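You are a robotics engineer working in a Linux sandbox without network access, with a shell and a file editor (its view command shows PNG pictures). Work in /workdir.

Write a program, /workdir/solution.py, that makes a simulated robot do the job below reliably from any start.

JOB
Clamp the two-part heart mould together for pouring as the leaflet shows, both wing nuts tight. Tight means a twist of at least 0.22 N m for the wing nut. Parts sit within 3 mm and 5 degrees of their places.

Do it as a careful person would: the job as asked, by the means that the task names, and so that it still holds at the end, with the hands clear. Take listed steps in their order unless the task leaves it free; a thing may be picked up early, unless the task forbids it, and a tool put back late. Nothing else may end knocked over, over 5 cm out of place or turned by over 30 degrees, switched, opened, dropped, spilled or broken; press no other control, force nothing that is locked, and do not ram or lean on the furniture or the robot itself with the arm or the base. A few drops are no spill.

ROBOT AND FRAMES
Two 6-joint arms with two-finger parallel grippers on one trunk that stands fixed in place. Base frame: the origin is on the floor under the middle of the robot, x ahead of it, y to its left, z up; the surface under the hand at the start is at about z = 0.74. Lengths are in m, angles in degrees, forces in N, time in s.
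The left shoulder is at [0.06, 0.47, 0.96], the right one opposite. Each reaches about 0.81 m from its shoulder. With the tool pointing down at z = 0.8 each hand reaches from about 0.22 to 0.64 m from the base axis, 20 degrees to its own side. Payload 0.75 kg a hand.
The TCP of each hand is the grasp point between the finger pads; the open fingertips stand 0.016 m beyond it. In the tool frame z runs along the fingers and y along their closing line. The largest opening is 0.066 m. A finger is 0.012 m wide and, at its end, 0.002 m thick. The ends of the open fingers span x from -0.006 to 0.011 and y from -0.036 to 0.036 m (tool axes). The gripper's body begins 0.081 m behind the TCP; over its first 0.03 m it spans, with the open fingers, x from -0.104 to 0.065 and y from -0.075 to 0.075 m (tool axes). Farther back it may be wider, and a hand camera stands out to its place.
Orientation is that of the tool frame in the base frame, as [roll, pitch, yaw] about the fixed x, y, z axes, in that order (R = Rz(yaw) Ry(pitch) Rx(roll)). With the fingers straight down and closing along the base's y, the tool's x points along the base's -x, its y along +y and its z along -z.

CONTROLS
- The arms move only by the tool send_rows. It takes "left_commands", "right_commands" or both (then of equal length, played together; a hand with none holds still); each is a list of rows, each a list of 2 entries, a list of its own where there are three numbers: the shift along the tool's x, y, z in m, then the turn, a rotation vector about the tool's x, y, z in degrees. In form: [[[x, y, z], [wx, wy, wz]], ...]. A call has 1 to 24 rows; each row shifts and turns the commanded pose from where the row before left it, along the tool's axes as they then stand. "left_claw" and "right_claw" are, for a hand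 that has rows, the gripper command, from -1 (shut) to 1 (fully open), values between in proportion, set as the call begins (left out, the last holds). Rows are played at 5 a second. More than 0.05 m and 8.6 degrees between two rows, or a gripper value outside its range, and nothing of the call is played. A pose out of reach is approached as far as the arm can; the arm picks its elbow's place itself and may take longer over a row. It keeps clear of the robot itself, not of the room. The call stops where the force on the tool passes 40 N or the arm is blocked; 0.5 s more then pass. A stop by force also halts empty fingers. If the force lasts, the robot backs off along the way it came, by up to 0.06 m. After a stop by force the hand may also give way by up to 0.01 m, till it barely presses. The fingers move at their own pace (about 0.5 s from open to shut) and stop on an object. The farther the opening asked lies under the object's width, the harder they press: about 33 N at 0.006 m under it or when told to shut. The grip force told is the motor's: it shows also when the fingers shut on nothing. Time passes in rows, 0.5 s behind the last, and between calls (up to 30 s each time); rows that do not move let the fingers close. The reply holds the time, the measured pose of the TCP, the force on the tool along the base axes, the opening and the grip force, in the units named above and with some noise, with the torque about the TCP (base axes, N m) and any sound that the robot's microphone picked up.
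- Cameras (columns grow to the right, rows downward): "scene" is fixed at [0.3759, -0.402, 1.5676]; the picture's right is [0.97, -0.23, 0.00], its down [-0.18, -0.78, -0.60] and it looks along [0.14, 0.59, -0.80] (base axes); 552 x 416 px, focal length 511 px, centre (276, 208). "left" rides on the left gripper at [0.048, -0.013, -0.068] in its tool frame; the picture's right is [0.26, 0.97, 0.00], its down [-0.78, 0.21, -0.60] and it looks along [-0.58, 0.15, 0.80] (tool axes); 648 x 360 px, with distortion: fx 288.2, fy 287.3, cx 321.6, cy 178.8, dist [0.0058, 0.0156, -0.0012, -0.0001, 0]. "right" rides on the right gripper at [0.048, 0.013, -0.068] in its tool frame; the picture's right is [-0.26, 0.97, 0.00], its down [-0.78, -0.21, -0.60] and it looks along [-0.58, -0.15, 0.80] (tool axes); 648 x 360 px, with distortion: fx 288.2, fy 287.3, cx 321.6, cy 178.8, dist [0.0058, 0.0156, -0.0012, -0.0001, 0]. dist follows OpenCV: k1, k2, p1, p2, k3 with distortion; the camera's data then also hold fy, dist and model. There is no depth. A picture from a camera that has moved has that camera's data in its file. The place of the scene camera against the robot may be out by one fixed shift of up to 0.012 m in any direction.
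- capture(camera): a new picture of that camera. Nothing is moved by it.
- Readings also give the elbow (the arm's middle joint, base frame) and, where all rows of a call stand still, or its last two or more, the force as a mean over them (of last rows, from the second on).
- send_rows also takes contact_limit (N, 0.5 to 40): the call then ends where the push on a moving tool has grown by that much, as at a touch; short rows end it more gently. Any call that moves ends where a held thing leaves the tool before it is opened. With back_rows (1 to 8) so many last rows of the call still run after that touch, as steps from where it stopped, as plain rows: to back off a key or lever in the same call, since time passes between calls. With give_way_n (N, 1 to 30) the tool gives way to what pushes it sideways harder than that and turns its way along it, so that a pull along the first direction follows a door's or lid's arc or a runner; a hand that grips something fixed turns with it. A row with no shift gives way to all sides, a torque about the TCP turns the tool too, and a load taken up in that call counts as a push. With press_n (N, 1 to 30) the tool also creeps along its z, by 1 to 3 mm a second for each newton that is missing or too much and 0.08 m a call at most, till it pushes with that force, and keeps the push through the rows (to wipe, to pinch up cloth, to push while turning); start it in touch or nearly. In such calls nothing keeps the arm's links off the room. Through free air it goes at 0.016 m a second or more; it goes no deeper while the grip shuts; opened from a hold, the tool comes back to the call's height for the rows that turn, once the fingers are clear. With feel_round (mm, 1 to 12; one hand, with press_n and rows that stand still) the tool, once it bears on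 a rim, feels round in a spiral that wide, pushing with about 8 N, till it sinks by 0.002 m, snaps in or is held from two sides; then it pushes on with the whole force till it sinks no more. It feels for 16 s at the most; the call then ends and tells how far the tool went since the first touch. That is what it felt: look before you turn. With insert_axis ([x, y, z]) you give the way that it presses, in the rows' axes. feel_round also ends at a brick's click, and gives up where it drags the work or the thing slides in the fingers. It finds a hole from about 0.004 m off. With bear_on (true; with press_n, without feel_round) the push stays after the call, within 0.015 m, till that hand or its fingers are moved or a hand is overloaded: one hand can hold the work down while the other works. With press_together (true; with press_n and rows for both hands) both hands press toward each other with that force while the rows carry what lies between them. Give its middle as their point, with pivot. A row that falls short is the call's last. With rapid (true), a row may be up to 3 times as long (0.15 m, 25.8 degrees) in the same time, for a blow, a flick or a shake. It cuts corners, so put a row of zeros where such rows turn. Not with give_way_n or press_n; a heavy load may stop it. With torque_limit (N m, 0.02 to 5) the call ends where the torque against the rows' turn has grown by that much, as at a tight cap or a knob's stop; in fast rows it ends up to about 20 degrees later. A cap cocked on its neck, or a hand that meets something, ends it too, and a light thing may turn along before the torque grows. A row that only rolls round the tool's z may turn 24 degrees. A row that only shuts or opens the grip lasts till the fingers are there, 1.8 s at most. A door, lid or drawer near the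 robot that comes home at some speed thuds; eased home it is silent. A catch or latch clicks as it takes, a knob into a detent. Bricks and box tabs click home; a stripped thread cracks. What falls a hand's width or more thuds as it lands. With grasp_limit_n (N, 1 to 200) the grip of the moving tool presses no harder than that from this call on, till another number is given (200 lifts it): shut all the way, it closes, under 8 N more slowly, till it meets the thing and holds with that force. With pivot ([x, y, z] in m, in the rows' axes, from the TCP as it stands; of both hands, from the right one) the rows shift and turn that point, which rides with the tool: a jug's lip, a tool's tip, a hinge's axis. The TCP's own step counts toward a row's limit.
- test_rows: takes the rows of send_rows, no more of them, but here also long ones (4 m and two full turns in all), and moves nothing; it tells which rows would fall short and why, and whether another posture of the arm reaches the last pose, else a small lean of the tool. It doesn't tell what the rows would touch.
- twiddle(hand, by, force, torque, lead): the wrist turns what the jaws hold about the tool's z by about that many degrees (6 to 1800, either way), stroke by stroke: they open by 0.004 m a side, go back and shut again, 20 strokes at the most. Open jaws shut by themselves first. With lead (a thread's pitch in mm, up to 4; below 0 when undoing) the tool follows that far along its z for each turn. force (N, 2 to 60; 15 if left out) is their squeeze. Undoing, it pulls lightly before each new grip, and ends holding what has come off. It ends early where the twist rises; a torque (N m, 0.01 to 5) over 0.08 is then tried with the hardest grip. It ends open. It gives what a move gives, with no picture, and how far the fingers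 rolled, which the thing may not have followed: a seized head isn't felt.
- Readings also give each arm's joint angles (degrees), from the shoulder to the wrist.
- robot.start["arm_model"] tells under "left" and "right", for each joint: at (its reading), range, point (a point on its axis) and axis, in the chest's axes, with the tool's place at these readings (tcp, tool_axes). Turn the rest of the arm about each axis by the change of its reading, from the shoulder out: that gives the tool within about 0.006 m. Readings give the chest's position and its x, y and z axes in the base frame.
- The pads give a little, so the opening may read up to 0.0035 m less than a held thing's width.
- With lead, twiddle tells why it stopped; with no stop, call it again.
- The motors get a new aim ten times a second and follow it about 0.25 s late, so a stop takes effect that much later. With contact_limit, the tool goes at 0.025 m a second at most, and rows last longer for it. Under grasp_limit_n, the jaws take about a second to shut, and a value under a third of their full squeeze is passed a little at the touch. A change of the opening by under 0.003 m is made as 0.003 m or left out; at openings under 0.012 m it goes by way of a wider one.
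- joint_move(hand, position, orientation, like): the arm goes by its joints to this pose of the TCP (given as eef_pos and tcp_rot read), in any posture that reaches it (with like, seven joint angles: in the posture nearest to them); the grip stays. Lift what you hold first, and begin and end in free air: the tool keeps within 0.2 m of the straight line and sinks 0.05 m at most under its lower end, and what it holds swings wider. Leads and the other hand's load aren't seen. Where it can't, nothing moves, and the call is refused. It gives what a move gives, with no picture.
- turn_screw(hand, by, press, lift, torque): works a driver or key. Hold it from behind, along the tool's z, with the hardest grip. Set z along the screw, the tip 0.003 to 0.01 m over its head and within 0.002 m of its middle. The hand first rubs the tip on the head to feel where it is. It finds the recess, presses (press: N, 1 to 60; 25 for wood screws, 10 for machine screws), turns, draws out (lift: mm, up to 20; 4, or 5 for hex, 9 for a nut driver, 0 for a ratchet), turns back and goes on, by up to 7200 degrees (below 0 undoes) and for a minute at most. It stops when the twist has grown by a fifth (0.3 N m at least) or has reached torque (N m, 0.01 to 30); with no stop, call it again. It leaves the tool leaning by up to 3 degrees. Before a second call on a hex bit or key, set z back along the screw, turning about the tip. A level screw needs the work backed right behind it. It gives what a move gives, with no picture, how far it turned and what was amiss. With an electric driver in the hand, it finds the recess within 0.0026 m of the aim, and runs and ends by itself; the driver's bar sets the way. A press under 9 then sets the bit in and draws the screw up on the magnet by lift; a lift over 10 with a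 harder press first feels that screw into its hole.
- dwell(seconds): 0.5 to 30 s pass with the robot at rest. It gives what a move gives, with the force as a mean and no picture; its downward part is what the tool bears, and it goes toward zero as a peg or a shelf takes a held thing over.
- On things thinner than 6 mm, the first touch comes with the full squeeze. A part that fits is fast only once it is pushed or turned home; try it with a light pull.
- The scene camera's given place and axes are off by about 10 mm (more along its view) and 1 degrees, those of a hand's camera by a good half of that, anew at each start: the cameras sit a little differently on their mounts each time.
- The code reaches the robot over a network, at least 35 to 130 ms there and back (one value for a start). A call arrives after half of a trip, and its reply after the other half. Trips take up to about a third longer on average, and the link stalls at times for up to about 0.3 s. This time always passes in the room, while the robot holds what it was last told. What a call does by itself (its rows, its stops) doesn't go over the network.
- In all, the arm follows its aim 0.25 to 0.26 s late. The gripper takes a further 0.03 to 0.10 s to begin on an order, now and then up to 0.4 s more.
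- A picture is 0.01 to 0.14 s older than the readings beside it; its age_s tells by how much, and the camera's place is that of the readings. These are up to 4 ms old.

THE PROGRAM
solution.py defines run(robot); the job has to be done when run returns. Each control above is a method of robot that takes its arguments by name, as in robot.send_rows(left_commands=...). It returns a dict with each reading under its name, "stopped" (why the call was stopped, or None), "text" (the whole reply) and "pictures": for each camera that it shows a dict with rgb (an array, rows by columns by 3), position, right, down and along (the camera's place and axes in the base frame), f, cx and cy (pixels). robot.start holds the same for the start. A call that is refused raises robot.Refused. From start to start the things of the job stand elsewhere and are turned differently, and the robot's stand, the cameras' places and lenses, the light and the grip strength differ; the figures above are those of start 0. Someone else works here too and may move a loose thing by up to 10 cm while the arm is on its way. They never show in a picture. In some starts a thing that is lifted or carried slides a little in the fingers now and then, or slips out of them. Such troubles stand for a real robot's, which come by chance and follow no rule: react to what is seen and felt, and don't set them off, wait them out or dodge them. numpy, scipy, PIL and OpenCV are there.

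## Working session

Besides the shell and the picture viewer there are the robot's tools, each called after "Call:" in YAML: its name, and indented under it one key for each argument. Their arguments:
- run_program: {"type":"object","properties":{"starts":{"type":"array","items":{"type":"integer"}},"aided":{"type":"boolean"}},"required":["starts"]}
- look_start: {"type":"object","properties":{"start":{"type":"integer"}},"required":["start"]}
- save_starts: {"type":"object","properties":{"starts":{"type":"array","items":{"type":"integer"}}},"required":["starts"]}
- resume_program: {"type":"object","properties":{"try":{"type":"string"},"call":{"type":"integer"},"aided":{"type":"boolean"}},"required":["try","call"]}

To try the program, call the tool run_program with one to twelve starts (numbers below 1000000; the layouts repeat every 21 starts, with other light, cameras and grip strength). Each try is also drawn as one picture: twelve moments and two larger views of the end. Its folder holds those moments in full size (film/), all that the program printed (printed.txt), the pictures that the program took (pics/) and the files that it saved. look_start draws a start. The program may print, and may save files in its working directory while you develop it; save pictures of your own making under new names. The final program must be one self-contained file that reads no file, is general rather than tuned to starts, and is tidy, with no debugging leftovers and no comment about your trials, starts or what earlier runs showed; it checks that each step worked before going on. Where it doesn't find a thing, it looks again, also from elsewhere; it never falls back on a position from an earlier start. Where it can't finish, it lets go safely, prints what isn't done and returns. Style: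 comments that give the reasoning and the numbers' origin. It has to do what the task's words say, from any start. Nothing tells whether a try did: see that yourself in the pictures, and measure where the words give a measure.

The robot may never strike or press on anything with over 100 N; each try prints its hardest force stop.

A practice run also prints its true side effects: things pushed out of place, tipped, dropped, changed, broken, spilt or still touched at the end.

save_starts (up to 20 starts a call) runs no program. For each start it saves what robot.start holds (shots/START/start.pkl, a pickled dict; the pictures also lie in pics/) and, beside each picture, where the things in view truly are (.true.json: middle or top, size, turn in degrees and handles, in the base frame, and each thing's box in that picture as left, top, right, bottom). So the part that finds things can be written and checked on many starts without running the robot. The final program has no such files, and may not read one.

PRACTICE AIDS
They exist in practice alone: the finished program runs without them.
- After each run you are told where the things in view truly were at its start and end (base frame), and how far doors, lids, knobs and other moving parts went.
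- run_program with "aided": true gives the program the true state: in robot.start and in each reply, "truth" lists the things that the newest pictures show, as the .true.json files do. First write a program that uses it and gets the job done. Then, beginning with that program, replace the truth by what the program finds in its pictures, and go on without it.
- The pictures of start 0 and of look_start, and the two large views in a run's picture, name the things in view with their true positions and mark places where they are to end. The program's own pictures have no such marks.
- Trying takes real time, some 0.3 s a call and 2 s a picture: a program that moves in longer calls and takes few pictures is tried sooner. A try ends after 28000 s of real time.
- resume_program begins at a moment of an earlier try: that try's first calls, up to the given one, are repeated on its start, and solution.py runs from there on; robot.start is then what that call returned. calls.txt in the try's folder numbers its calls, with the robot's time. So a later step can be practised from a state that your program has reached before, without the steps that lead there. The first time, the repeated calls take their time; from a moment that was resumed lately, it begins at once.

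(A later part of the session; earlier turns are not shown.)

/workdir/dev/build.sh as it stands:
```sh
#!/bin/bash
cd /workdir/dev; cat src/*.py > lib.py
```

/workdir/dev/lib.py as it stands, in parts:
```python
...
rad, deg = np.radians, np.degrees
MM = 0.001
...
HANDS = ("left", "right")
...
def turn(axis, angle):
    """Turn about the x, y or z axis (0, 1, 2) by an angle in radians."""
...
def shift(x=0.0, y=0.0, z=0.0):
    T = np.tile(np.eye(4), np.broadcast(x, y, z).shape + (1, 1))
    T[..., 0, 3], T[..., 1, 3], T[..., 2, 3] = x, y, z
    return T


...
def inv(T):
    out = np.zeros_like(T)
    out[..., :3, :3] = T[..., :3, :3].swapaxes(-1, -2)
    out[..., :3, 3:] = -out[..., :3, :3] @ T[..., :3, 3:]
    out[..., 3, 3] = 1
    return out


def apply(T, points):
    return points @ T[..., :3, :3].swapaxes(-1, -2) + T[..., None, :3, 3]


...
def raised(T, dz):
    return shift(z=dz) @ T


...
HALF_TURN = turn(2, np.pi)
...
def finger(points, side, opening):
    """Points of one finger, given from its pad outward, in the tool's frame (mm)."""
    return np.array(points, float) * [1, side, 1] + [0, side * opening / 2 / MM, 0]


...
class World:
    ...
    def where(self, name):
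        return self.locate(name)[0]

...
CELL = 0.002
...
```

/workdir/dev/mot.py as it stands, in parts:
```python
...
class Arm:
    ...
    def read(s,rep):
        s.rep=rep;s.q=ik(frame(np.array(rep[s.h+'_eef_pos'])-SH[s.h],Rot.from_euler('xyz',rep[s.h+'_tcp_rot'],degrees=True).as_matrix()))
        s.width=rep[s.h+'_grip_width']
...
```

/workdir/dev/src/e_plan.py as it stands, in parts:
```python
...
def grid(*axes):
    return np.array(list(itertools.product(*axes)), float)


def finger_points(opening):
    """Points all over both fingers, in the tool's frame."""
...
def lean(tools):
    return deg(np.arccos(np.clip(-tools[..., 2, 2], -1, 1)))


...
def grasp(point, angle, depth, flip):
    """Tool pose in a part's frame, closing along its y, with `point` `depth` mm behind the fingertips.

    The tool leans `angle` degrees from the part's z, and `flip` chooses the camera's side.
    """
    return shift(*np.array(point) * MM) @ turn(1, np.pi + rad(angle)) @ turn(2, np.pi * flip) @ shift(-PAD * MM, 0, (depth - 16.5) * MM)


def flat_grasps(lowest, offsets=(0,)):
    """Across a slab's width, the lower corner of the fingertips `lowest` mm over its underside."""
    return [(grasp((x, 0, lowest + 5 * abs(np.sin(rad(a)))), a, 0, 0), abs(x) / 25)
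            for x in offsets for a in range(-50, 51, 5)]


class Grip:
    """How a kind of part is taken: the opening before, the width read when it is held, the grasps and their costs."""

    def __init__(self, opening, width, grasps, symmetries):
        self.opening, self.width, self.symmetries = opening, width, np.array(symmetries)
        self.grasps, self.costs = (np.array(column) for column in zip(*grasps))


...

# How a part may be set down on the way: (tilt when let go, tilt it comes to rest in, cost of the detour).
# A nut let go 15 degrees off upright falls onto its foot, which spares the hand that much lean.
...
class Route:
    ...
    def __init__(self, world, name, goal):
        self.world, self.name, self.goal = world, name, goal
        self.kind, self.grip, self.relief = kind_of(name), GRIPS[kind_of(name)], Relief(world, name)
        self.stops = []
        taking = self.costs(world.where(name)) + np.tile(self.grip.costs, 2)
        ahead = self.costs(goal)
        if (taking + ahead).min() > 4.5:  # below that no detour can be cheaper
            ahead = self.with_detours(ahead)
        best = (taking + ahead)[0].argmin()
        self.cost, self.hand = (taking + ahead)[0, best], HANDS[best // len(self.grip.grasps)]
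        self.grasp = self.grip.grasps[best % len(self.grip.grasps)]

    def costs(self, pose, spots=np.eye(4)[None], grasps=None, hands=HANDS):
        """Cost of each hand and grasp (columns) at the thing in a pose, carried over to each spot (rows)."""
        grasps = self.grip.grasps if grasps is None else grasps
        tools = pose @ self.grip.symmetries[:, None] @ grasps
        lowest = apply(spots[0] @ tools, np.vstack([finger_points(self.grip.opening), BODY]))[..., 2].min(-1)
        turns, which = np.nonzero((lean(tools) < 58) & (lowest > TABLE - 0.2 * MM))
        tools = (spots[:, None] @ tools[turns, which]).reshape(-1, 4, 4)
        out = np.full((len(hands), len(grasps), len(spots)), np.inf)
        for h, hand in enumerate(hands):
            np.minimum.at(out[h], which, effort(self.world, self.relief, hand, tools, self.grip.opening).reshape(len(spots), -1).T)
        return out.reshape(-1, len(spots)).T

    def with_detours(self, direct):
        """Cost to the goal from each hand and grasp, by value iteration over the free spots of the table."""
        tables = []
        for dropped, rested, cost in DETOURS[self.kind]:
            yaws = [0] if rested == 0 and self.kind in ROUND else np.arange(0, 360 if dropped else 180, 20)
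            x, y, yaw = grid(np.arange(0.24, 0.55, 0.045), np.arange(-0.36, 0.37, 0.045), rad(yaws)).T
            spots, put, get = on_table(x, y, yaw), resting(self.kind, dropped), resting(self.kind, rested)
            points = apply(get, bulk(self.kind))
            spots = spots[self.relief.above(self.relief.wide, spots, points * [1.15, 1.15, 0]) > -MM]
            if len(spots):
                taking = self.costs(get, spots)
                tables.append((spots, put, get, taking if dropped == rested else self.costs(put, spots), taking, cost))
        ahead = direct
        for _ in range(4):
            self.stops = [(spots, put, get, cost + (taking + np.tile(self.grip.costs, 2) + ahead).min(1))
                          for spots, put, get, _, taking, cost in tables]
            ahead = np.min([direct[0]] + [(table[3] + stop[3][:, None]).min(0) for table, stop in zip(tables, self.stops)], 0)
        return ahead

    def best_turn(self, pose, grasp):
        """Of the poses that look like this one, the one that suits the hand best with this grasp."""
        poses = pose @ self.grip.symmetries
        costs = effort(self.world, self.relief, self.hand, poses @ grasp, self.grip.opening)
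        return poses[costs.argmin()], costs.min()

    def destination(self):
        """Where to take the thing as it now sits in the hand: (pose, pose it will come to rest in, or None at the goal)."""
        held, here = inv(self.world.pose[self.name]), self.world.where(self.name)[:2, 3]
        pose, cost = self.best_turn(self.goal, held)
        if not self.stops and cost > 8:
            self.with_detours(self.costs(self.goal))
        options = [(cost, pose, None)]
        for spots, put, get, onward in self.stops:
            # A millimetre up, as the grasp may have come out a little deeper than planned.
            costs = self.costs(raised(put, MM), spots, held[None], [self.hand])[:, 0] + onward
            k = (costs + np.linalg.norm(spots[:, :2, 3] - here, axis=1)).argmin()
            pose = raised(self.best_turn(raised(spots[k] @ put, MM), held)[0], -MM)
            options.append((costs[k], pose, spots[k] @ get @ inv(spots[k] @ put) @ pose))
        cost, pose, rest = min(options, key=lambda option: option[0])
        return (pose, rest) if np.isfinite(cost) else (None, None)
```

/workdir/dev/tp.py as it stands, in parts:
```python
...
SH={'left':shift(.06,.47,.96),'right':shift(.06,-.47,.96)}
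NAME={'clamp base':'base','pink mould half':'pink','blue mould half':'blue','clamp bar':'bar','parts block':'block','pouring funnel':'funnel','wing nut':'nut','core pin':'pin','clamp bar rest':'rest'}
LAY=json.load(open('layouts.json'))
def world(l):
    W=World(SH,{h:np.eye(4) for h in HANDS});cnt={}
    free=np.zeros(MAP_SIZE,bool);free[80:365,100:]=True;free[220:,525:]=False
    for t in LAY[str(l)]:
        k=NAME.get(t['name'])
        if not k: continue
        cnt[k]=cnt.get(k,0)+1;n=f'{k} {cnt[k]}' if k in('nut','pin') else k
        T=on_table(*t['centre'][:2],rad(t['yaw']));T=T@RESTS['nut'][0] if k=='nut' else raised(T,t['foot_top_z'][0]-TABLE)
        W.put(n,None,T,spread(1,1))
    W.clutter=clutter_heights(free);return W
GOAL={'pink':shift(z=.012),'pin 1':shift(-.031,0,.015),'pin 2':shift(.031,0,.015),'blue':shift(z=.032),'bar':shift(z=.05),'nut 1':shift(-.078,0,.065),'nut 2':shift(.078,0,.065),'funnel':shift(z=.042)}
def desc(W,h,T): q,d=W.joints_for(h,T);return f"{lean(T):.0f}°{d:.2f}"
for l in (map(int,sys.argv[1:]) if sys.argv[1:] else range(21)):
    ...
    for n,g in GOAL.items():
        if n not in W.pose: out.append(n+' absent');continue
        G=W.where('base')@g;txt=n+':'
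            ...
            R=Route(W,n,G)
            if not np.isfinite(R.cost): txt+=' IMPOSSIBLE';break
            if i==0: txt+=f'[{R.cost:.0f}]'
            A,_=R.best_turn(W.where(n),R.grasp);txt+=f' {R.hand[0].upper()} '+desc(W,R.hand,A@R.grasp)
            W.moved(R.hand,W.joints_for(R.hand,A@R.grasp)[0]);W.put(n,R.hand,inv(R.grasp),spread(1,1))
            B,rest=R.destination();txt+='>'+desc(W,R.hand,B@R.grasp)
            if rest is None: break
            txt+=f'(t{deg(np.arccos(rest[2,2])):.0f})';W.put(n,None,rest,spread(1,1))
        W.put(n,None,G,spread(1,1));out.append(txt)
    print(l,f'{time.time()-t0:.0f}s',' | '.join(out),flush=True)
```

```bash
cd /workdir/dev; python3 - <<'E'
s=open('tp.py').read()
s=s.replace("layouts.json","layouts2.json").replace("free[220:,525:]=False","yb=min([t['centre'][1]-.015 for t in LAY[str(l)] if 'cott' in t['name']]+[.6]);free[220:,int((yb+.7)/CELL):]=False")
s=s.replace("if n not in W.pose: out.append(n+' absent');continue","if n not in W.pose: continue")
s=s.replace("txt+=' IMPOSSIBLE';break","T=W.where(n);txt+=' IMPOSSIBLE '+str([(round(float(np.linalg.norm(v)),3),round(deg(np.arccos(abs(v@T[:2,0])/np.linalg.norm(v))))) for v in [T[:2,3]-SH[h][:2,3] for h in HANDS]]);break")
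s=s.replace("out.append(txt)","out.append(txt) if 'IMP' in txt or '(t' in txt else 0")
open('tp.py','w').write(s)
E
export OMP_NUM_THREADS=1; (timeout 550 python3 tp.py 0 1 2 3 4 5 6 7 8 9 10 > p1.txt &  timeout 550 python3 tp.py 11 12 13 14 15 16 17 18 19 20 > p2.txt; wait); cat p1.txt p2.txt
```

```text
0 26s pin 1:[8] R 20°0.55>20°0.53(t0) L 0°0.53>0°0.53 | pin 2:[8] R 10°0.55>10°0.51(t0) L 5°0.52>5°0.55 | bar: IMPOSSIBLE [(0.664, 56), (0.755, 42)] | nut 1:[10] R 0°0.53>0°0.51(t90) L 35°0.54>40°0.52(t0) L 0°0.38>0°0.50 | nut 2: IMPOSSIBLE [(0.878, 40), (0.649, 34)]
1 17s bar:[14] L 45°0.58>45°0.49(t0) L 0°0.37>0°0.54 | nut 1:[12] L 10°0.55>10°0.38(t90) L 45°0.51>30°0.53(t0) R 5°0.37>5°0.55 | nut 2:[8] R 40°0.40>35°0.50(t0) L 5°0.54>5°0.47
2 10s nut 1:[8] R 30°0.54>45°0.52(t0) R 0°0.42>0°0.53 | nut 2:[9] L 25°0.46>50°0.52(t0) L 5°0.42>5°0.55
3 13s pink:[7] L 0°0.49>0°0.50(t0) R 30°0.54>30°0.56 | blue: IMPOSSIBLE [(0.629, 32), (0.884, 73)] | nut 1:[10] R 5°0.53>5°0.54(t90) L 45°0.52>45°0.50
4 14s pink:[3] L 0°0.48>0°0.52(t0) R 0°0.52>0°0.47 | blue:[5] L 25°0.54>25°0.54(t0) R 0°0.52>0°0.47 | bar: IMPOSSIBLE [(0.848, 33), (0.639, 71)] | nut 1:[11] L 15°0.54>15°0.52(t90) R 35°0.53>40°0.50(t0) R 0°0.38>0°0.52 | nut 2:[10] R 5°0.48>5°0.54(t90) L 45°0.52>45°0.49
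5 12s bar: IMPOSSIBLE [(0.682, 54), (0.742, 43)] | nut 1:[16] R 40°0.57>40°0.47(t90) R 45°0.52>45°0.47 | nut 2:[10] R 30°0.55>45°0.39(t0) L 15°0.54>15°0.54
6 13s nut 1:[11] R 0°0.49>0°0.38(t90) R 40°0.51>35°0.54(t0) L 10°0.53>10°0.53
7 8s pink:[3] L 0°0.46>0°0.48(t0) R 5°0.54>5°0.54 | blue:[5] L 20°0.56>20°0.52(t0) R 5°0.44>5°0.54 | nut 1: IMPOSSIBLE [(0.997, 81), (0.608, 14)] | nut 2:[8] R 25°0.42>50°0.52(t0) R 0°0.40>0°0.51
8 24s bar: IMPOSSIBLE [(0.673, 57), (0.764, 41)] | nut 1:[11] R 0°0.50>0°0.39(t90) R 45°0.50>45°0.45 | nut 2:[8] R 35°0.54>40°0.52(t0) R 5°0.38>5°0.54
9 15s pink:[3] L 0°0.44>0°0.52(t0) R 0°0.52>0°0.49 | blue:[4] L 15°0.54>15°0.52(t0) R 0°0.54>0°0.49 | bar:[5] L 15°0.55>15°0.52(t0) R 0°0.54>0°0.49 | nut 2:[9] R 40°0.54>35°0.53(t0) L 20°0.52>20°0.54
10 15s 
11 26s bar: IMPOSSIBLE [(0.806, 16), (0.694, 87)] | nut 1:[10] R 0°0.43>0°0.39(t90) R 35°0.48>40°0.51(t0) R 0°0.38>0°0.48 | nut 2:[13] R 30°0.56>30°0.54(t90) L 45°0.51>45°0.53
12 18s bar: IMPOSSIBLE [(0.76, 47), (0.708, 54)] | nut 1:[10] R 0°0.31>0°0.43(t90) L 45°0.55>45°0.45
13 11s blue:[10] L 20°0.55>20°0.48(t0) R 35°0.54>35°0.56 | bar: IMPOSSIBLE [(0.795, 33), (0.713, 70)] | nut 1:[9] R 25°0.48>50°0.53(t0) L 15°0.53>15°0.55
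14 16s nut 1:[11] R 0°0.53>0°0.37(t90) R 40°0.51>35°0.48(t0) R 20°0.44>20°0.55 | nut 2:[10] R 0°0.46>0°0.49(t90) L 35°0.54>55°0.50
15 11s blue: IMPOSSIBLE [(0.644, 60), (0.763, 23)] | bar: IMPOSSIBLE [(0.771, 42), (0.672, 57)] | nut 1:[8] R 35°0.46>40°0.52(t0) R 5°0.38>5°0.53 | nut 2:[10] R 5°0.53>5°0.41(t90) R 35°0.52>40°0.51(t0) R 0°0.38>0°0.51
16 14s pink:[3] L 0°0.34>0°0.46(t0) R 5°0.53>5°0.55 | blue:[3] L 0°0.54>0°0.48(t0) R 5°0.54>5°0.55 | bar: IMPOSSIBLE [(0.727, 40), (0.741, 61)] | nut 1:[12] R 25°0.56>25°0.45(t90) R 45°0.50>45°0.50 | nut 2: IMPOSSIBLE [(0.975, 10), (0.714, 75)]
17 10s blue: IMPOSSIBLE [(0.673, 82), (0.919, 11)] | bar: IMPOSSIBLE [(0.791, 32), (0.724, 71)] | nut 1:[7] R 40°0.48>35°0.46(t0) R 5°0.39>5°0.53
18 25s pin 1:[11] R 35°0.56>35°0.54(t0) L 0°0.50>0°0.42 | pin 2:[10] R 30°0.56>30°0.54(t0) L 0°0.50>0°0.39 | nut 1:[8] L 30°0.51>45°0.52(t0) L 0°0.42>0°0.46 | nut 2:[9] L 5°0.54>5°0.41(t90) L 45°0.53>45°0.50 | funnel:[6] R 0°0.52>0°0.53(t0) L 0°0.53>0°0.41
19 14s pink:[3] L 0°0.48>0°0.52(t0) R 0°0.52>0°0.47 | blue:[3] L 0°0.53>0°0.54(t0) R 0°0.54>0°0.47 | bar: IMPOSSIBLE [(0.741, 57), (0.73, 44)]
20 28s bar: IMPOSSIBLE [(0.65, 73), (0.782, 25)] | nut 1:[9] R 25°0.53>50°0.47(t0) L 10°0.52>10°0.54 | nut 2:[10] R 0°0.52>0°0.37(t90) R 40°0.51>35°0.50(t0) L 0°0.54>0°0.53 | funnel: IMPOSSIBLE [(1.029, 12), (0.705, 50)]
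```

```bash
cd /workdir/dev; python3 - <<'E'
p='/workdir/dev/src/e_plan.py';s=open(p).read()
a=s.index('class Grip:');b=s.index('# How a part may be set down')
s=s[:a]+'''def askew(point, swivel, cant, angle):
    """A grasp that is turned by `swivel` about the vertical and tipped by `cant` toward one finger.

    The lower corner of the higher fingertip is level with `point`.
    """
    drop = 5 * abs(np.sin(rad(angle))) - 30 * abs(np.sin(rad(cant)))
    return shift(*np.array(point) * MM) @ shift(z=drop * MM) @ turn(2, rad(swivel)) @ turn(0, rad(cant)) @ grasp((0, 0, 0), angle, 0, 0)


def rough_flat_grasps(offsets, heights, swivels):
    return [(askew((x, 0, z), swivel, cant, angle), (swivel / 14) ** 2 + (cant / 8) ** 2 + (x / offsets[-1]) ** 2 + (z - heights[0]) / 8)
            for x, z, swivel, cant, angle in grid(np.r_[offsets, -np.array(offsets[1:])], heights, np.r_[swivels, -np.array(swivels[1:])],
                                                  [0, -6, 6, -12, 12], [0, -15, 15, -30, 30, -38, 38, -44, 44, -49, 49])]


class Grip:
    """How a kind of part is taken: the opening before, the width read when it is held, and the grasps with their costs.

    Rough grasps are off centre or askew. They reach farther, but only serve to fetch a part nearer.
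    """

    def __init__(self, opening, width, symmetries, grasps, rough=()):
        self.opening, self.width, self.symmetries = opening, width, np.array(symmetries)
        self.grasps, self.costs = (np.array(column) for column in zip(*grasps))
        self.rough, self.rough_costs = (np.array(column) for column in zip(*(rough or grasps)))


EITHER_WAY, SPINS = [np.eye(4), HALF_TURN], turn(2, rad(np.arange(0, 360, 10)))
GRIPS = {
    # The fingertips stay over the fence, over the pink half and over the blue half, which is wider than the bar.
    "pink": Grip(0.066, (0.051, 0.057), EITHER_WAY, flat_grasps(7), rough_flat_grasps([0, 15, 30], [4, 9, 14], [0, 8, 16])),
    "blue": Grip(0.066, (0.051, 0.057), EITHER_WAY, flat_grasps(6), rough_flat_grasps([0, 15, 30], [4, 8.5, 13], [0, 8, 16])),
    "bar": Grip(0.062, (0.040, 0.045), EITHER_WAY, flat_grasps(1.2, (0, -20, 20, -40, 40)),
                rough_flat_grasps([0, 30, 55, 76], [-2, 1, 3], [0, 10, 20])),
    # A standing pin is taken near its top. A lying one leaves room only for the very tips.
    "pin": Grip(0.024, (0.003, 0.0065), [*SPINS, *(SPINS @ shift(z=34 * MM) @ turn(0, np.pi))],
                [(grasp((0, 0, 28.5), a, 5.5, f), 0) for a in range(0, 56, 5) for f in (0, 1)]
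                + [(grasp((-2.4, 0, 25), a, -5 * np.cos(rad(a)) / np.sin(rad(a)), f), 2) for a in (50, 55, 60, 90) for f in (0, 1)]),
    # A nut is taken by its wing tips, from any side: that lets it be stood up.
    "nut": Grip(0.054, (0.0345, 0.040), EITHER_WAY,
                [(turn(2, np.pi / 2) @ grasp((0, 0, 15), a, d, f), c) for a in range(0, 181, 5) for f in (0, 1) for d, c in [(5.5, 0), (4, 1)]],
                [(turn(0, -np.pi / 2) @ askew((0, -z, -6.9), 90 + side * swivel, 0, angle), cost) for side in (-1, 1) for angle in range(-45, 46, 5)
                 for swivel, z, cost in [(12, 14, 0.5), (24, 13, 2), (66, 9, 3), (78, 8, 1.5), (90, 8, 1)]]),
    "funnel": Grip(0.066, (0.044, 0.050), SPINS, [(grasp((0, 0, 45), a, 8, f), 0) for a in range(0, 66, 5) for f in (0, 1)])}

'''+s[b:]
a=s.index('        self.stops = []');b=s.index('    def costs(self')
s=s[:a]+'''        self.stops, self.rough, grasps = [], False, self.grip.grasps
        taking = self.costs(world.where(name))[0] + np.tile(self.grip.costs, 2)
        total = taking + self.at_goal()
        if total.min() > 4.5:  # below that no detour can be cheaper
            total = taking + self.with_detours()
        if total.min() > 14:
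            fetching = self.costs(world.where(name), grasps=self.grip.rough)[0] + np.tile(self.grip.rough_costs, 2)
            fetching += 5 + min([onward.min() for *_, onward in self.stops], default=np.inf)
            if fetching.min() < total.min():
                total, grasps, self.rough = fetching, self.grip.rough, True
        self.cost, self.hand, self.grasp = total.min(), HANDS[total.argmin() // len(grasps)], grasps[total.argmin() % len(grasps)]

    def at_goal(self):
        """Lean counts twice where the part has to fit."""
        return self.costs(self.goal)[0] + np.tile((lean(self.grip.grasps) / 25) ** 2, 2)

'''+s[b:]
s=s.replace('def with_detours(self, direct):','def with_detours(self):').replace("        ahead = direct\n","        ahead = direct = self.at_goal()\n").replace("np.min([direct[0]] +","np.min([direct] +")
a=s.index('        if not self.stops and cost > 8');
s=s[:a]+'''        cost += np.inf if self.rough else (lean(held) / 25) ** 2
        if not self.stops and cost > 12:
            self.with_detours()
        options = [(cost, pose, None)]
        for spots, put, get, onward in self.stops:
            # Where the fingertips stand out under the part, it is let go that much over the table.
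            over = MM - min(0, apply(put @ self.grip.symmetries @ held, finger_points(self.grip.opening))[..., 2].min(1).max())
            if over < 0.012:
                costs = self.costs(raised(put, over), spots, held[None], [self.hand])[:, 0] + onward + (over / 0.004) ** 2
                k = (costs + np.linalg.norm(spots[:, :2, 3] - here, axis=1)).argmin()
                pose = self.best_turn(raised(spots[k] @ put, over), held)[0]
                options.append((costs[k], raised(pose, -MM), spots[k] @ get @ inv(raised(spots[k] @ put, over)) @ pose))
        cost, pose, rest = min(options, key=lambda option: option[0])
        return (pose, rest) if np.isfinite(cost) else (None, None)
'''
open(p,'w').write(s)
s=open('tp.py').read()
s=s.replace("free[80:365,100:]=True","free[80:365,100:]=True;free[80:420,100:250]=True")
s=s.replace("txt+=f' {R.hand[0].upper()} '","txt+=f' {R.hand[0].upper()}{\"*\"+str((R.grasp[:3,3]*1e3).round())+str(deg(np.arcsin(R.grasp[[0,2],1])).round()) if R.rough else \"\"} '")
s=s.replace("B,rest=R.destination();","B,rest=R.destination()\n            if B is None: txt+=' NOWHERE IMP';break\n            ")
s=s.replace("'(t' in txt","'*' in txt or ALL").replace("def desc","ALL=len(sys.argv)<5\ndef desc")
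open('tp.py','w').write(s)
E
./build.sh; export OMP_NUM_THREADS=1; (timeout 550 python3 tp.py 0 1 3 4 5 7 8 11 > p1.txt 2>&1 &  timeout 550 python3 tp.py  12 13 15 16 17 19 20 > p2.txt 2>&1; wait); cat p1.txt p2.txt
```

```text
0 35s bar:[13] L*[87.  2. 13.][-10.   0.] 30°0.56>30°0.53(t0) L 0°0.40>0°0.54 | nut 2:[13] R*[11.  8.  6.][-12. -78.] 30°0.55>30°0.50(t90) R 40°0.50>35°0.53(t0) L 20°0.52>20°0.55
1 19s 
3 17s blue:[16] L*[10. -2. 24.][-8.  6.] 31°0.54>31°0.54(t0) R 30°0.54>30°0.56
4 24s bar:[14] R*[83. -3. 11.][ 0. 12.] 19°0.57 NOWHERE IMP
5 20s bar:[15] L*[88.  2. 12.][-10.   0.] 38°0.57>38°0.36(t0) R 15°0.55>15°0.54 | nut 1:[11] R*[-3.  8.  2.][-78.  12.] 35°0.56>35°0.52(t90) R 35°0.49>40°0.50(t0) R 0°0.38>0°0.52
7 21s nut 1:[14] R*[-3. 11.  8.][  0. -90.] 20°0.54>20°0.52(t90) L 45°0.53>45°0.55
8 24s bar:[15] L*[87.  3. 15.][-10.  -6.] 31°0.56>31°0.55(t0) R 10°0.44>10°0.56
11 25s bar: IMPOSSIBLE [(0.806, 16), (0.694, 87)] | nut 2:[11] R*[-3.  8.  2.][-78.  12.] 35°0.55>35°0.52(t90) R 35°0.44>40°0.51(t0) R 5°0.39>5°0.55
12 20s bar:[18] R*[89. -3. 13.][10.  6.] 44°0.57 NOWHERE IMP
13 24s bar: IMPOSSIBLE [(0.795, 33), (0.713, 70)]
15 19s blue:[12] L*[26. -3. 20.][8. 6.] 31°0.56>31°0.52(t0) R 0°0.38>0°0.52 | bar:[14] R*[87. -3. 15.][10.  6.] 31°0.56>31°0.51(t0) R 0°0.38>0°0.52
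16 22s bar:[14] L*[88.  2. 12.][-10.   0.] 38°0.56>38°0.50(t0) R 10°0.54>10°0.54 | nut 1:[12] R*[-2.  9.  4.][-78.  12.] 25°0.55>25°0.44(t90) R 35°0.48>40°0.51(t0) R 20°0.45>20°0.56
17 18s blue: IMPOSSIBLE [(0.673, 82), (0.919, 11)] | bar: IMPOSSIBLE [(0.791, 32), (0.724, 71)]
19 15s bar:[16] R*[88. -4. 15.][20.  0.] 38°0.56>38°0.50(t0) R 0°0.34>0°0.47
20 29s bar:[15] L*[40.  5. 10.][-20.  -6.] 31°0.57>31°0.52(t0) L 0°0.39>0°0.54
```

```bash
cd /workdir; ls; ls dev dev/src; wc -l dev/src/*
```

```text
dev
pics
runs
shots
solution.py
start0
view
dev:
G.pkl
ba.pkl
ba.py
ba2.py
ba_show.py
build.sh
cal.py
col.pkl
data.py
dl.py
e_a.py
e_a1.py
e_a2.py
e_a3.py
e_a4.py
e_a5.py
e_a6.py
e_a7.py
e_a8.py
e_a9.py
e_b.py
e_n.py
e_ramp.py
e_rep.py
e_rep2.py
e_set.py
err1.py
err2.py
err3.py
explib.py
explib2.py
fing.pkl
fing.py
fing2.py
fr1.py
fr2.py
fr3.py
fr4.py
fr5.py
fr6.py
fr7.py
fr8.py
kin.py
last.py
layouts.json
layouts2.json
lib.py
mkcal.py
montage.py
mot.py
nutv.py
nutv2.py
o.sh
out.txt
p1.txt
p2.txt
plot.py
rec.py
shapes.py
src
tc.py
tf.py
tp.py
tv.py
tz.py
vis0.py

dev/src:
a_geom.py
b_models.py
c_vision.py
d_world.py
e_plan.py
  123 dev/src/a_geom.py
   94 dev/src/b_models.py
  218 dev/src/c_vision.py
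  265 dev/src/d_world.py
  250 dev/src/e_plan.py
  950 total
```

```bash
cd /workdir/dev/src; cat a_geom.py b_models.py
```

```text
import itertools

import cv2
import numpy as np
from scipy.spatial import ConvexHull
from scipy.spatial.transform import Rotation

rad, deg = np.radians, np.degrees
MM = 0.001
TABLE = 0.74
HANDS = ("left", "right")


# ---------------------------------------------------------------- frames
# A pose is a 4 x 4 matrix. Most helpers also take stacks of poses.

def turn(axis, angle):
    """Turn about the x, y or z axis (0, 1, 2) by an angle in radians."""
    T = np.tile(np.eye(4), np.shape(angle) + (1, 1))
    i, j = (axis + 1) % 3, (axis + 2) % 3
    T[..., i, i] = T[..., j, j] = np.cos(angle)
    T[..., j, i] = np.sin(angle)
    T[..., i, j] = -np.sin(angle)
    return T


def shift(x=0.0, y=0.0, z=0.0):
    T = np.tile(np.eye(4), np.broadcast(x, y, z).shape + (1, 1))
    T[..., 0, 3], T[..., 1, 3], T[..., 2, 3] = x, y, z
    return T


def frame(position, R):
    T = shift(*position)
    T[:3, :3] = R
    return T


def inv(T):
    out = np.zeros_like(T)
    out[..., :3, :3] = T[..., :3, :3].swapaxes(-1, -2)
    out[..., :3, 3:] = -out[..., :3, :3] @ T[..., :3, 3:]
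    out[..., 3, 3] = 1
    return out


def apply(T, points):
    return points @ T[..., :3, :3].swapaxes(-1, -2) + T[..., None, :3, 3]


def twist(v):
    """Pose from a shift and a rotation vector."""
    return frame(v[:3], cv2.Rodrigues(np.array(v[3:], float))[0])


def untwist(T):
    return np.r_[T[:3, 3], Rotation.from_matrix(T[:3, :3]).as_rotvec()]


def raised(T, dz):
    return shift(z=dz) @ T


def on_table(x, y, yaw):
    return shift(x, y, TABLE) @ turn(2, yaw)


def pointing_down(x, y, z, yaw, pitch=0):
    return shift(x, y, z) @ turn(2, rad(yaw)) @ turn(1, np.pi - rad(pitch))


HALF_TURN = turn(2, np.pi)


# ---------------------------------------------------------------- arm kinematics
# Link lengths as robot.start["arm_model"] gives them: an upper arm of 0.3 m with the elbow 0.06 m
# to its side, a forearm of 0.3 m, and three wrist axes that meet 0.2 m behind the TCP.

UPPER, KNEE, FORE, HAND = np.hypot(0.3, 0.06), np.arctan2(0.06, 0.3), 0.3, 0.1998


def forward(q):
    """Tool pose in the shoulder's frame."""
    elbow = turn(2, q[..., 0]) @ turn(1, q[..., 1] + KNEE) @ shift(z=UPPER)
    wrist = elbow @ turn(1, q[..., 2] - KNEE) @ shift(z=FORE)
    return wrist @ turn(2, q[..., 3]) @ turn(1, q[..., 4]) @ turn(2, q[..., 5]) @ shift(z=HAND)


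def inverse(T):
    """Joint angles (elbow up, wrist bent down) and the wrist's distance from the shoulder."""
    W = T[..., :3, 3] - T[..., :3, 2] * HAND
    d = np.linalg.norm(W, axis=-1)
    q0 = np.arctan2(W[..., 1], W[..., 0])
    slope = np.arctan2(np.hypot(W[..., 0], W[..., 1]), W[..., 2])
    q1 = slope - KNEE - np.arccos(np.clip((UPPER**2 + d * d - FORE**2) / (2 * UPPER * d), -1, 1))
    q2 = slope - q1 + np.arccos(np.clip((FORE**2 + d * d - UPPER**2) / (2 * FORE * d), -1, 1))
    M = turn(1, -q1 - q2) @ turn(2, -q0) @ T
    q3 = np.arctan2(M[..., 1, 2], M[..., 0, 2])
    q5 = np.arctan2(M[..., 2, 1], -M[..., 2, 0])
    return np.stack([q0, q1, q2, q3, np.arccos(np.clip(M[..., 2, 2], -1, 1)), q5], -1), d


def friction_band(q):
    """Middle and half width of the band of (command - reading) in which each joint stands still.

    The middle is the sag of the soft joints under the links' weight, the width is their friction,
    which grows with that load. Masses and gains are fitted to the joints' readings in free motion.
    """
    waist = turn(2, q[0])
    elbow = (waist @ turn(1, q[1] + KNEE))[:3, 2] * UPPER
    fore = waist @ turn(1, q[1] + q[2])
    wrist = elbow + fore[:3, 2] * FORE
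    rolled = fore @ turn(2, q[3])
    along = (rolled @ turn(1, q[4]))[:3, 2]
    masses = [(0.8, elbow * 0.65), (0.32, elbow + (wrist - elbow) * 0.35),
              (0.41, elbow + (wrist - elbow) * 0.8), (0.71, wrist + along * 0.1)]
    axes = [(np.zeros(3), waist[:3, 1], 0), (elbow, waist[:3, 1], 1), (wrist, fore[:3, 2], 3), (wrist, rolled[:3, 1], 3)]
    load = np.zeros(6)
    for j, (point, axis, first) in enumerate(axes, 1):
        load[j] = sum(np.cross(c - point, [0, 0, -9.81 * m]) @ axis for m, c in masses[first:])
    middle = -load * rad([0, 0.145, 0.17, 1.6, 0.8, 0])
    half = rad([0.12, 0.25, 0.2, 0.12, 0.25, 0.12]) + np.abs(load) * rad([0, 0.075, 0.07, 0, 0, 0])
    return middle, half


# ---------------------------------------------------------------- shapes
# Sizes are in mm, measured from close pictures of the parts. A part's origin is the middle of its
# underside, x runs along its length and z up, as it sits in the finished mould.

OUTLINE, HOLE, SHEEN = range(3)  # an edge ends the part's colour, leads into the dark, or is any contrast


def ring(r, z, x=0.0):
    a = np.arange(24) * np.pi / 12
    r *= 1.006  # so that the polygon's sides straddle the circle
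    return np.c_[x + r * np.cos(a), r * np.sin(a), np.full(24, z)]


def lathe(profile, x=0.0):
    return np.vstack([ring(r, z, x) for r, z in profile])


def rounded(length, width, r, z):
    corners = [np.c_[sx * (length / 2 - r) + r * np.cos(a), sy * (width / 2 - r) + r * np.sin(a), np.full(4, z)]
               for k, (sx, sy) in enumerate([(1, 1), (-1, 1), (-1, -1), (1, -1)])
               for a in [(k + np.linspace(0, 1, 4)) * np.pi / 2]]
    return np.vstack(corners)


def slab(length, width, r, bottom, top):
    return np.vstack([rounded(length, width, r, bottom), rounded(length, width, r, top)])


class Shape:
    """Convex pieces, each with the kind of edge its outline makes, and further lines that show."""

    def __init__(self, colour, pieces, lines=(), middle=0.0):
        self.colour = colour
        self.pieces = [(V * MM, kind) for V, kind in pieces]
        self.lines = [(V * MM, kind, np.cos(rad(within))) for V, kind, within in lines]
        self.faces = [np.unique(ConvexHull(V).equations.round(7), axis=0) for V, _ in self.pieces]
        self.corners = np.vstack([part[0] for part in self.pieces + self.lines])
        self.middle = np.array([0, 0, middle * MM])
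        self.radius = np.linalg.norm(self.corners - self.middle, axis=1).max()


def loop(points):
    return np.vstack([points, points[:1]])


def hole(r, z, x=0.0, within=75):
    """The rim of a hole, which shows from within so many degrees of straight above."""
    return loop(ring(r, z, x))[::-1], HOLE, within


def wing(side):
    edge = [(7, 3), (10.5, 3.3), (19.4, 12.3), (18.6, 18), (16.5, 20.6), (13.5, 21.2), (10.5, 20.2), (6.2, 10)]
    return np.array([(side * x, y, z) for x, z in edge for y in (-1.3, 1.3)])


STUD, STUD_TOP, PIN_HOLE = 78, 69, 31  # studs and pin holes lie this far either side of the middle
SHAPES = {
    # The plate's sides mirror the table, so only its top face is an outline.
    "base": Shape("grey", [(slab(194, 90, 0.3, 0, 12), None)]
                  + [(lathe([(3.8, 12), (3.8, STUD_TOP - 1), (2.9, STUD_TOP)], s * STUD), SHEEN) for s in (-1, 1)],
                  [(loop(rounded(194, 90, 0.3, 12)), OUTLINE, 90)], middle=12),
    # The pin holes begin on the floor of the hearts, 6 mm under the top.
    "pink": Shape("pink", [(slab(118, 56, 3.5, 0, 20), OUTLINE)], [hole(3.14, 14, s * PIN_HOLE, 45) for s in (-1, 1)], 10),
    "blue": Shape("blue", [(slab(118, 56, 3.4, 0, 18), OUTLINE)],
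                  [hole(3.64, 18, s * PIN_HOLE) for s in (-1, 1)] + [hole(6.27, 18)], 9),
    "bar": Shape("brown", [(slab(188, 44, 6.5, 0, 8), OUTLINE)], [hole(4.63, 8, s * STUD) for s in (-1, 1)] + [hole(7.08, 8)], 4),
    "block": Shape("tan", [(slab(150, 50, 4.4, 0, 20), OUTLINE)], [hole(6.6, 20, 50)], 10),
    "rest": Shape(None, [(slab(130, 60, 1, 0, 12), None)], middle=6),
    "pin": Shape("brass", [(lathe([(2, 0), (3, 1), (3, 33), (2, 34)]), OUTLINE)], middle=17),
    "nut": Shape("grey", [(lathe([(7.9, 0), (6.3, 9.8)]), OUTLINE), (wing(-1), OUTLINE), (wing(1), OUTLINE)], middle=10),
    "funnel": Shape("orange", [(lathe([(6.5, 15), (24, 40), (24, 50)]), OUTLINE), (lathe([(5.5, 0), (5.5, 15)]), OUTLINE)],
                    [hole(21.8, 50), hole(3.8, 12.5, within=24)], 30),
}


def finger(points, side, opening):
    """Points of one finger, given from its pad outward, in the tool's frame (mm)."""
    return np.array(points, float) * [1, side, 1] + [0, side * opening / 2 / MM, 0]


# Measured from the hand cameras' pictures: the wedge of a finger, and the shelf it stands on.
FINGER_TIP = [(8.2, 0, 16.5), (-1.8, 0, 16.5), (8.2, 2, 16.5), (-1.8, 2, 16.5)]
FINGER_ROOT = [(-22, 5.5, -39.5), (-22, 20, -39.5), (16.3, 19.7, -24.5), (19, 4, -30), (-26, 6, -50), (20, 6, -50), (20, 28, -45)]
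FINGER_SHELF = [(19, 6, -33), (19, 150, -33), (-10, 6, -45), (-10, 150, -45), (25, 6, -52), (25, 150, -52)]


def finger_edges(opening):
    """The three straight edges of each finger that stand out in the hand's own picture."""
    front, back, outer = np.array(FINGER_TIP[:3])
    edges = [(front, back), (back, np.array(FINGER_ROOT[0])), (np.array(FINGER_ROOT[2]), outer)]
    ends = [(a + 0.12 * (b - a), a + 0.88 * (b - a)) for a, b in edges]
    return Shape("dark", [], [(finger(e, side, opening)[::side], OUTLINE, 180) for e in ends for side in (-1, 1)])
```

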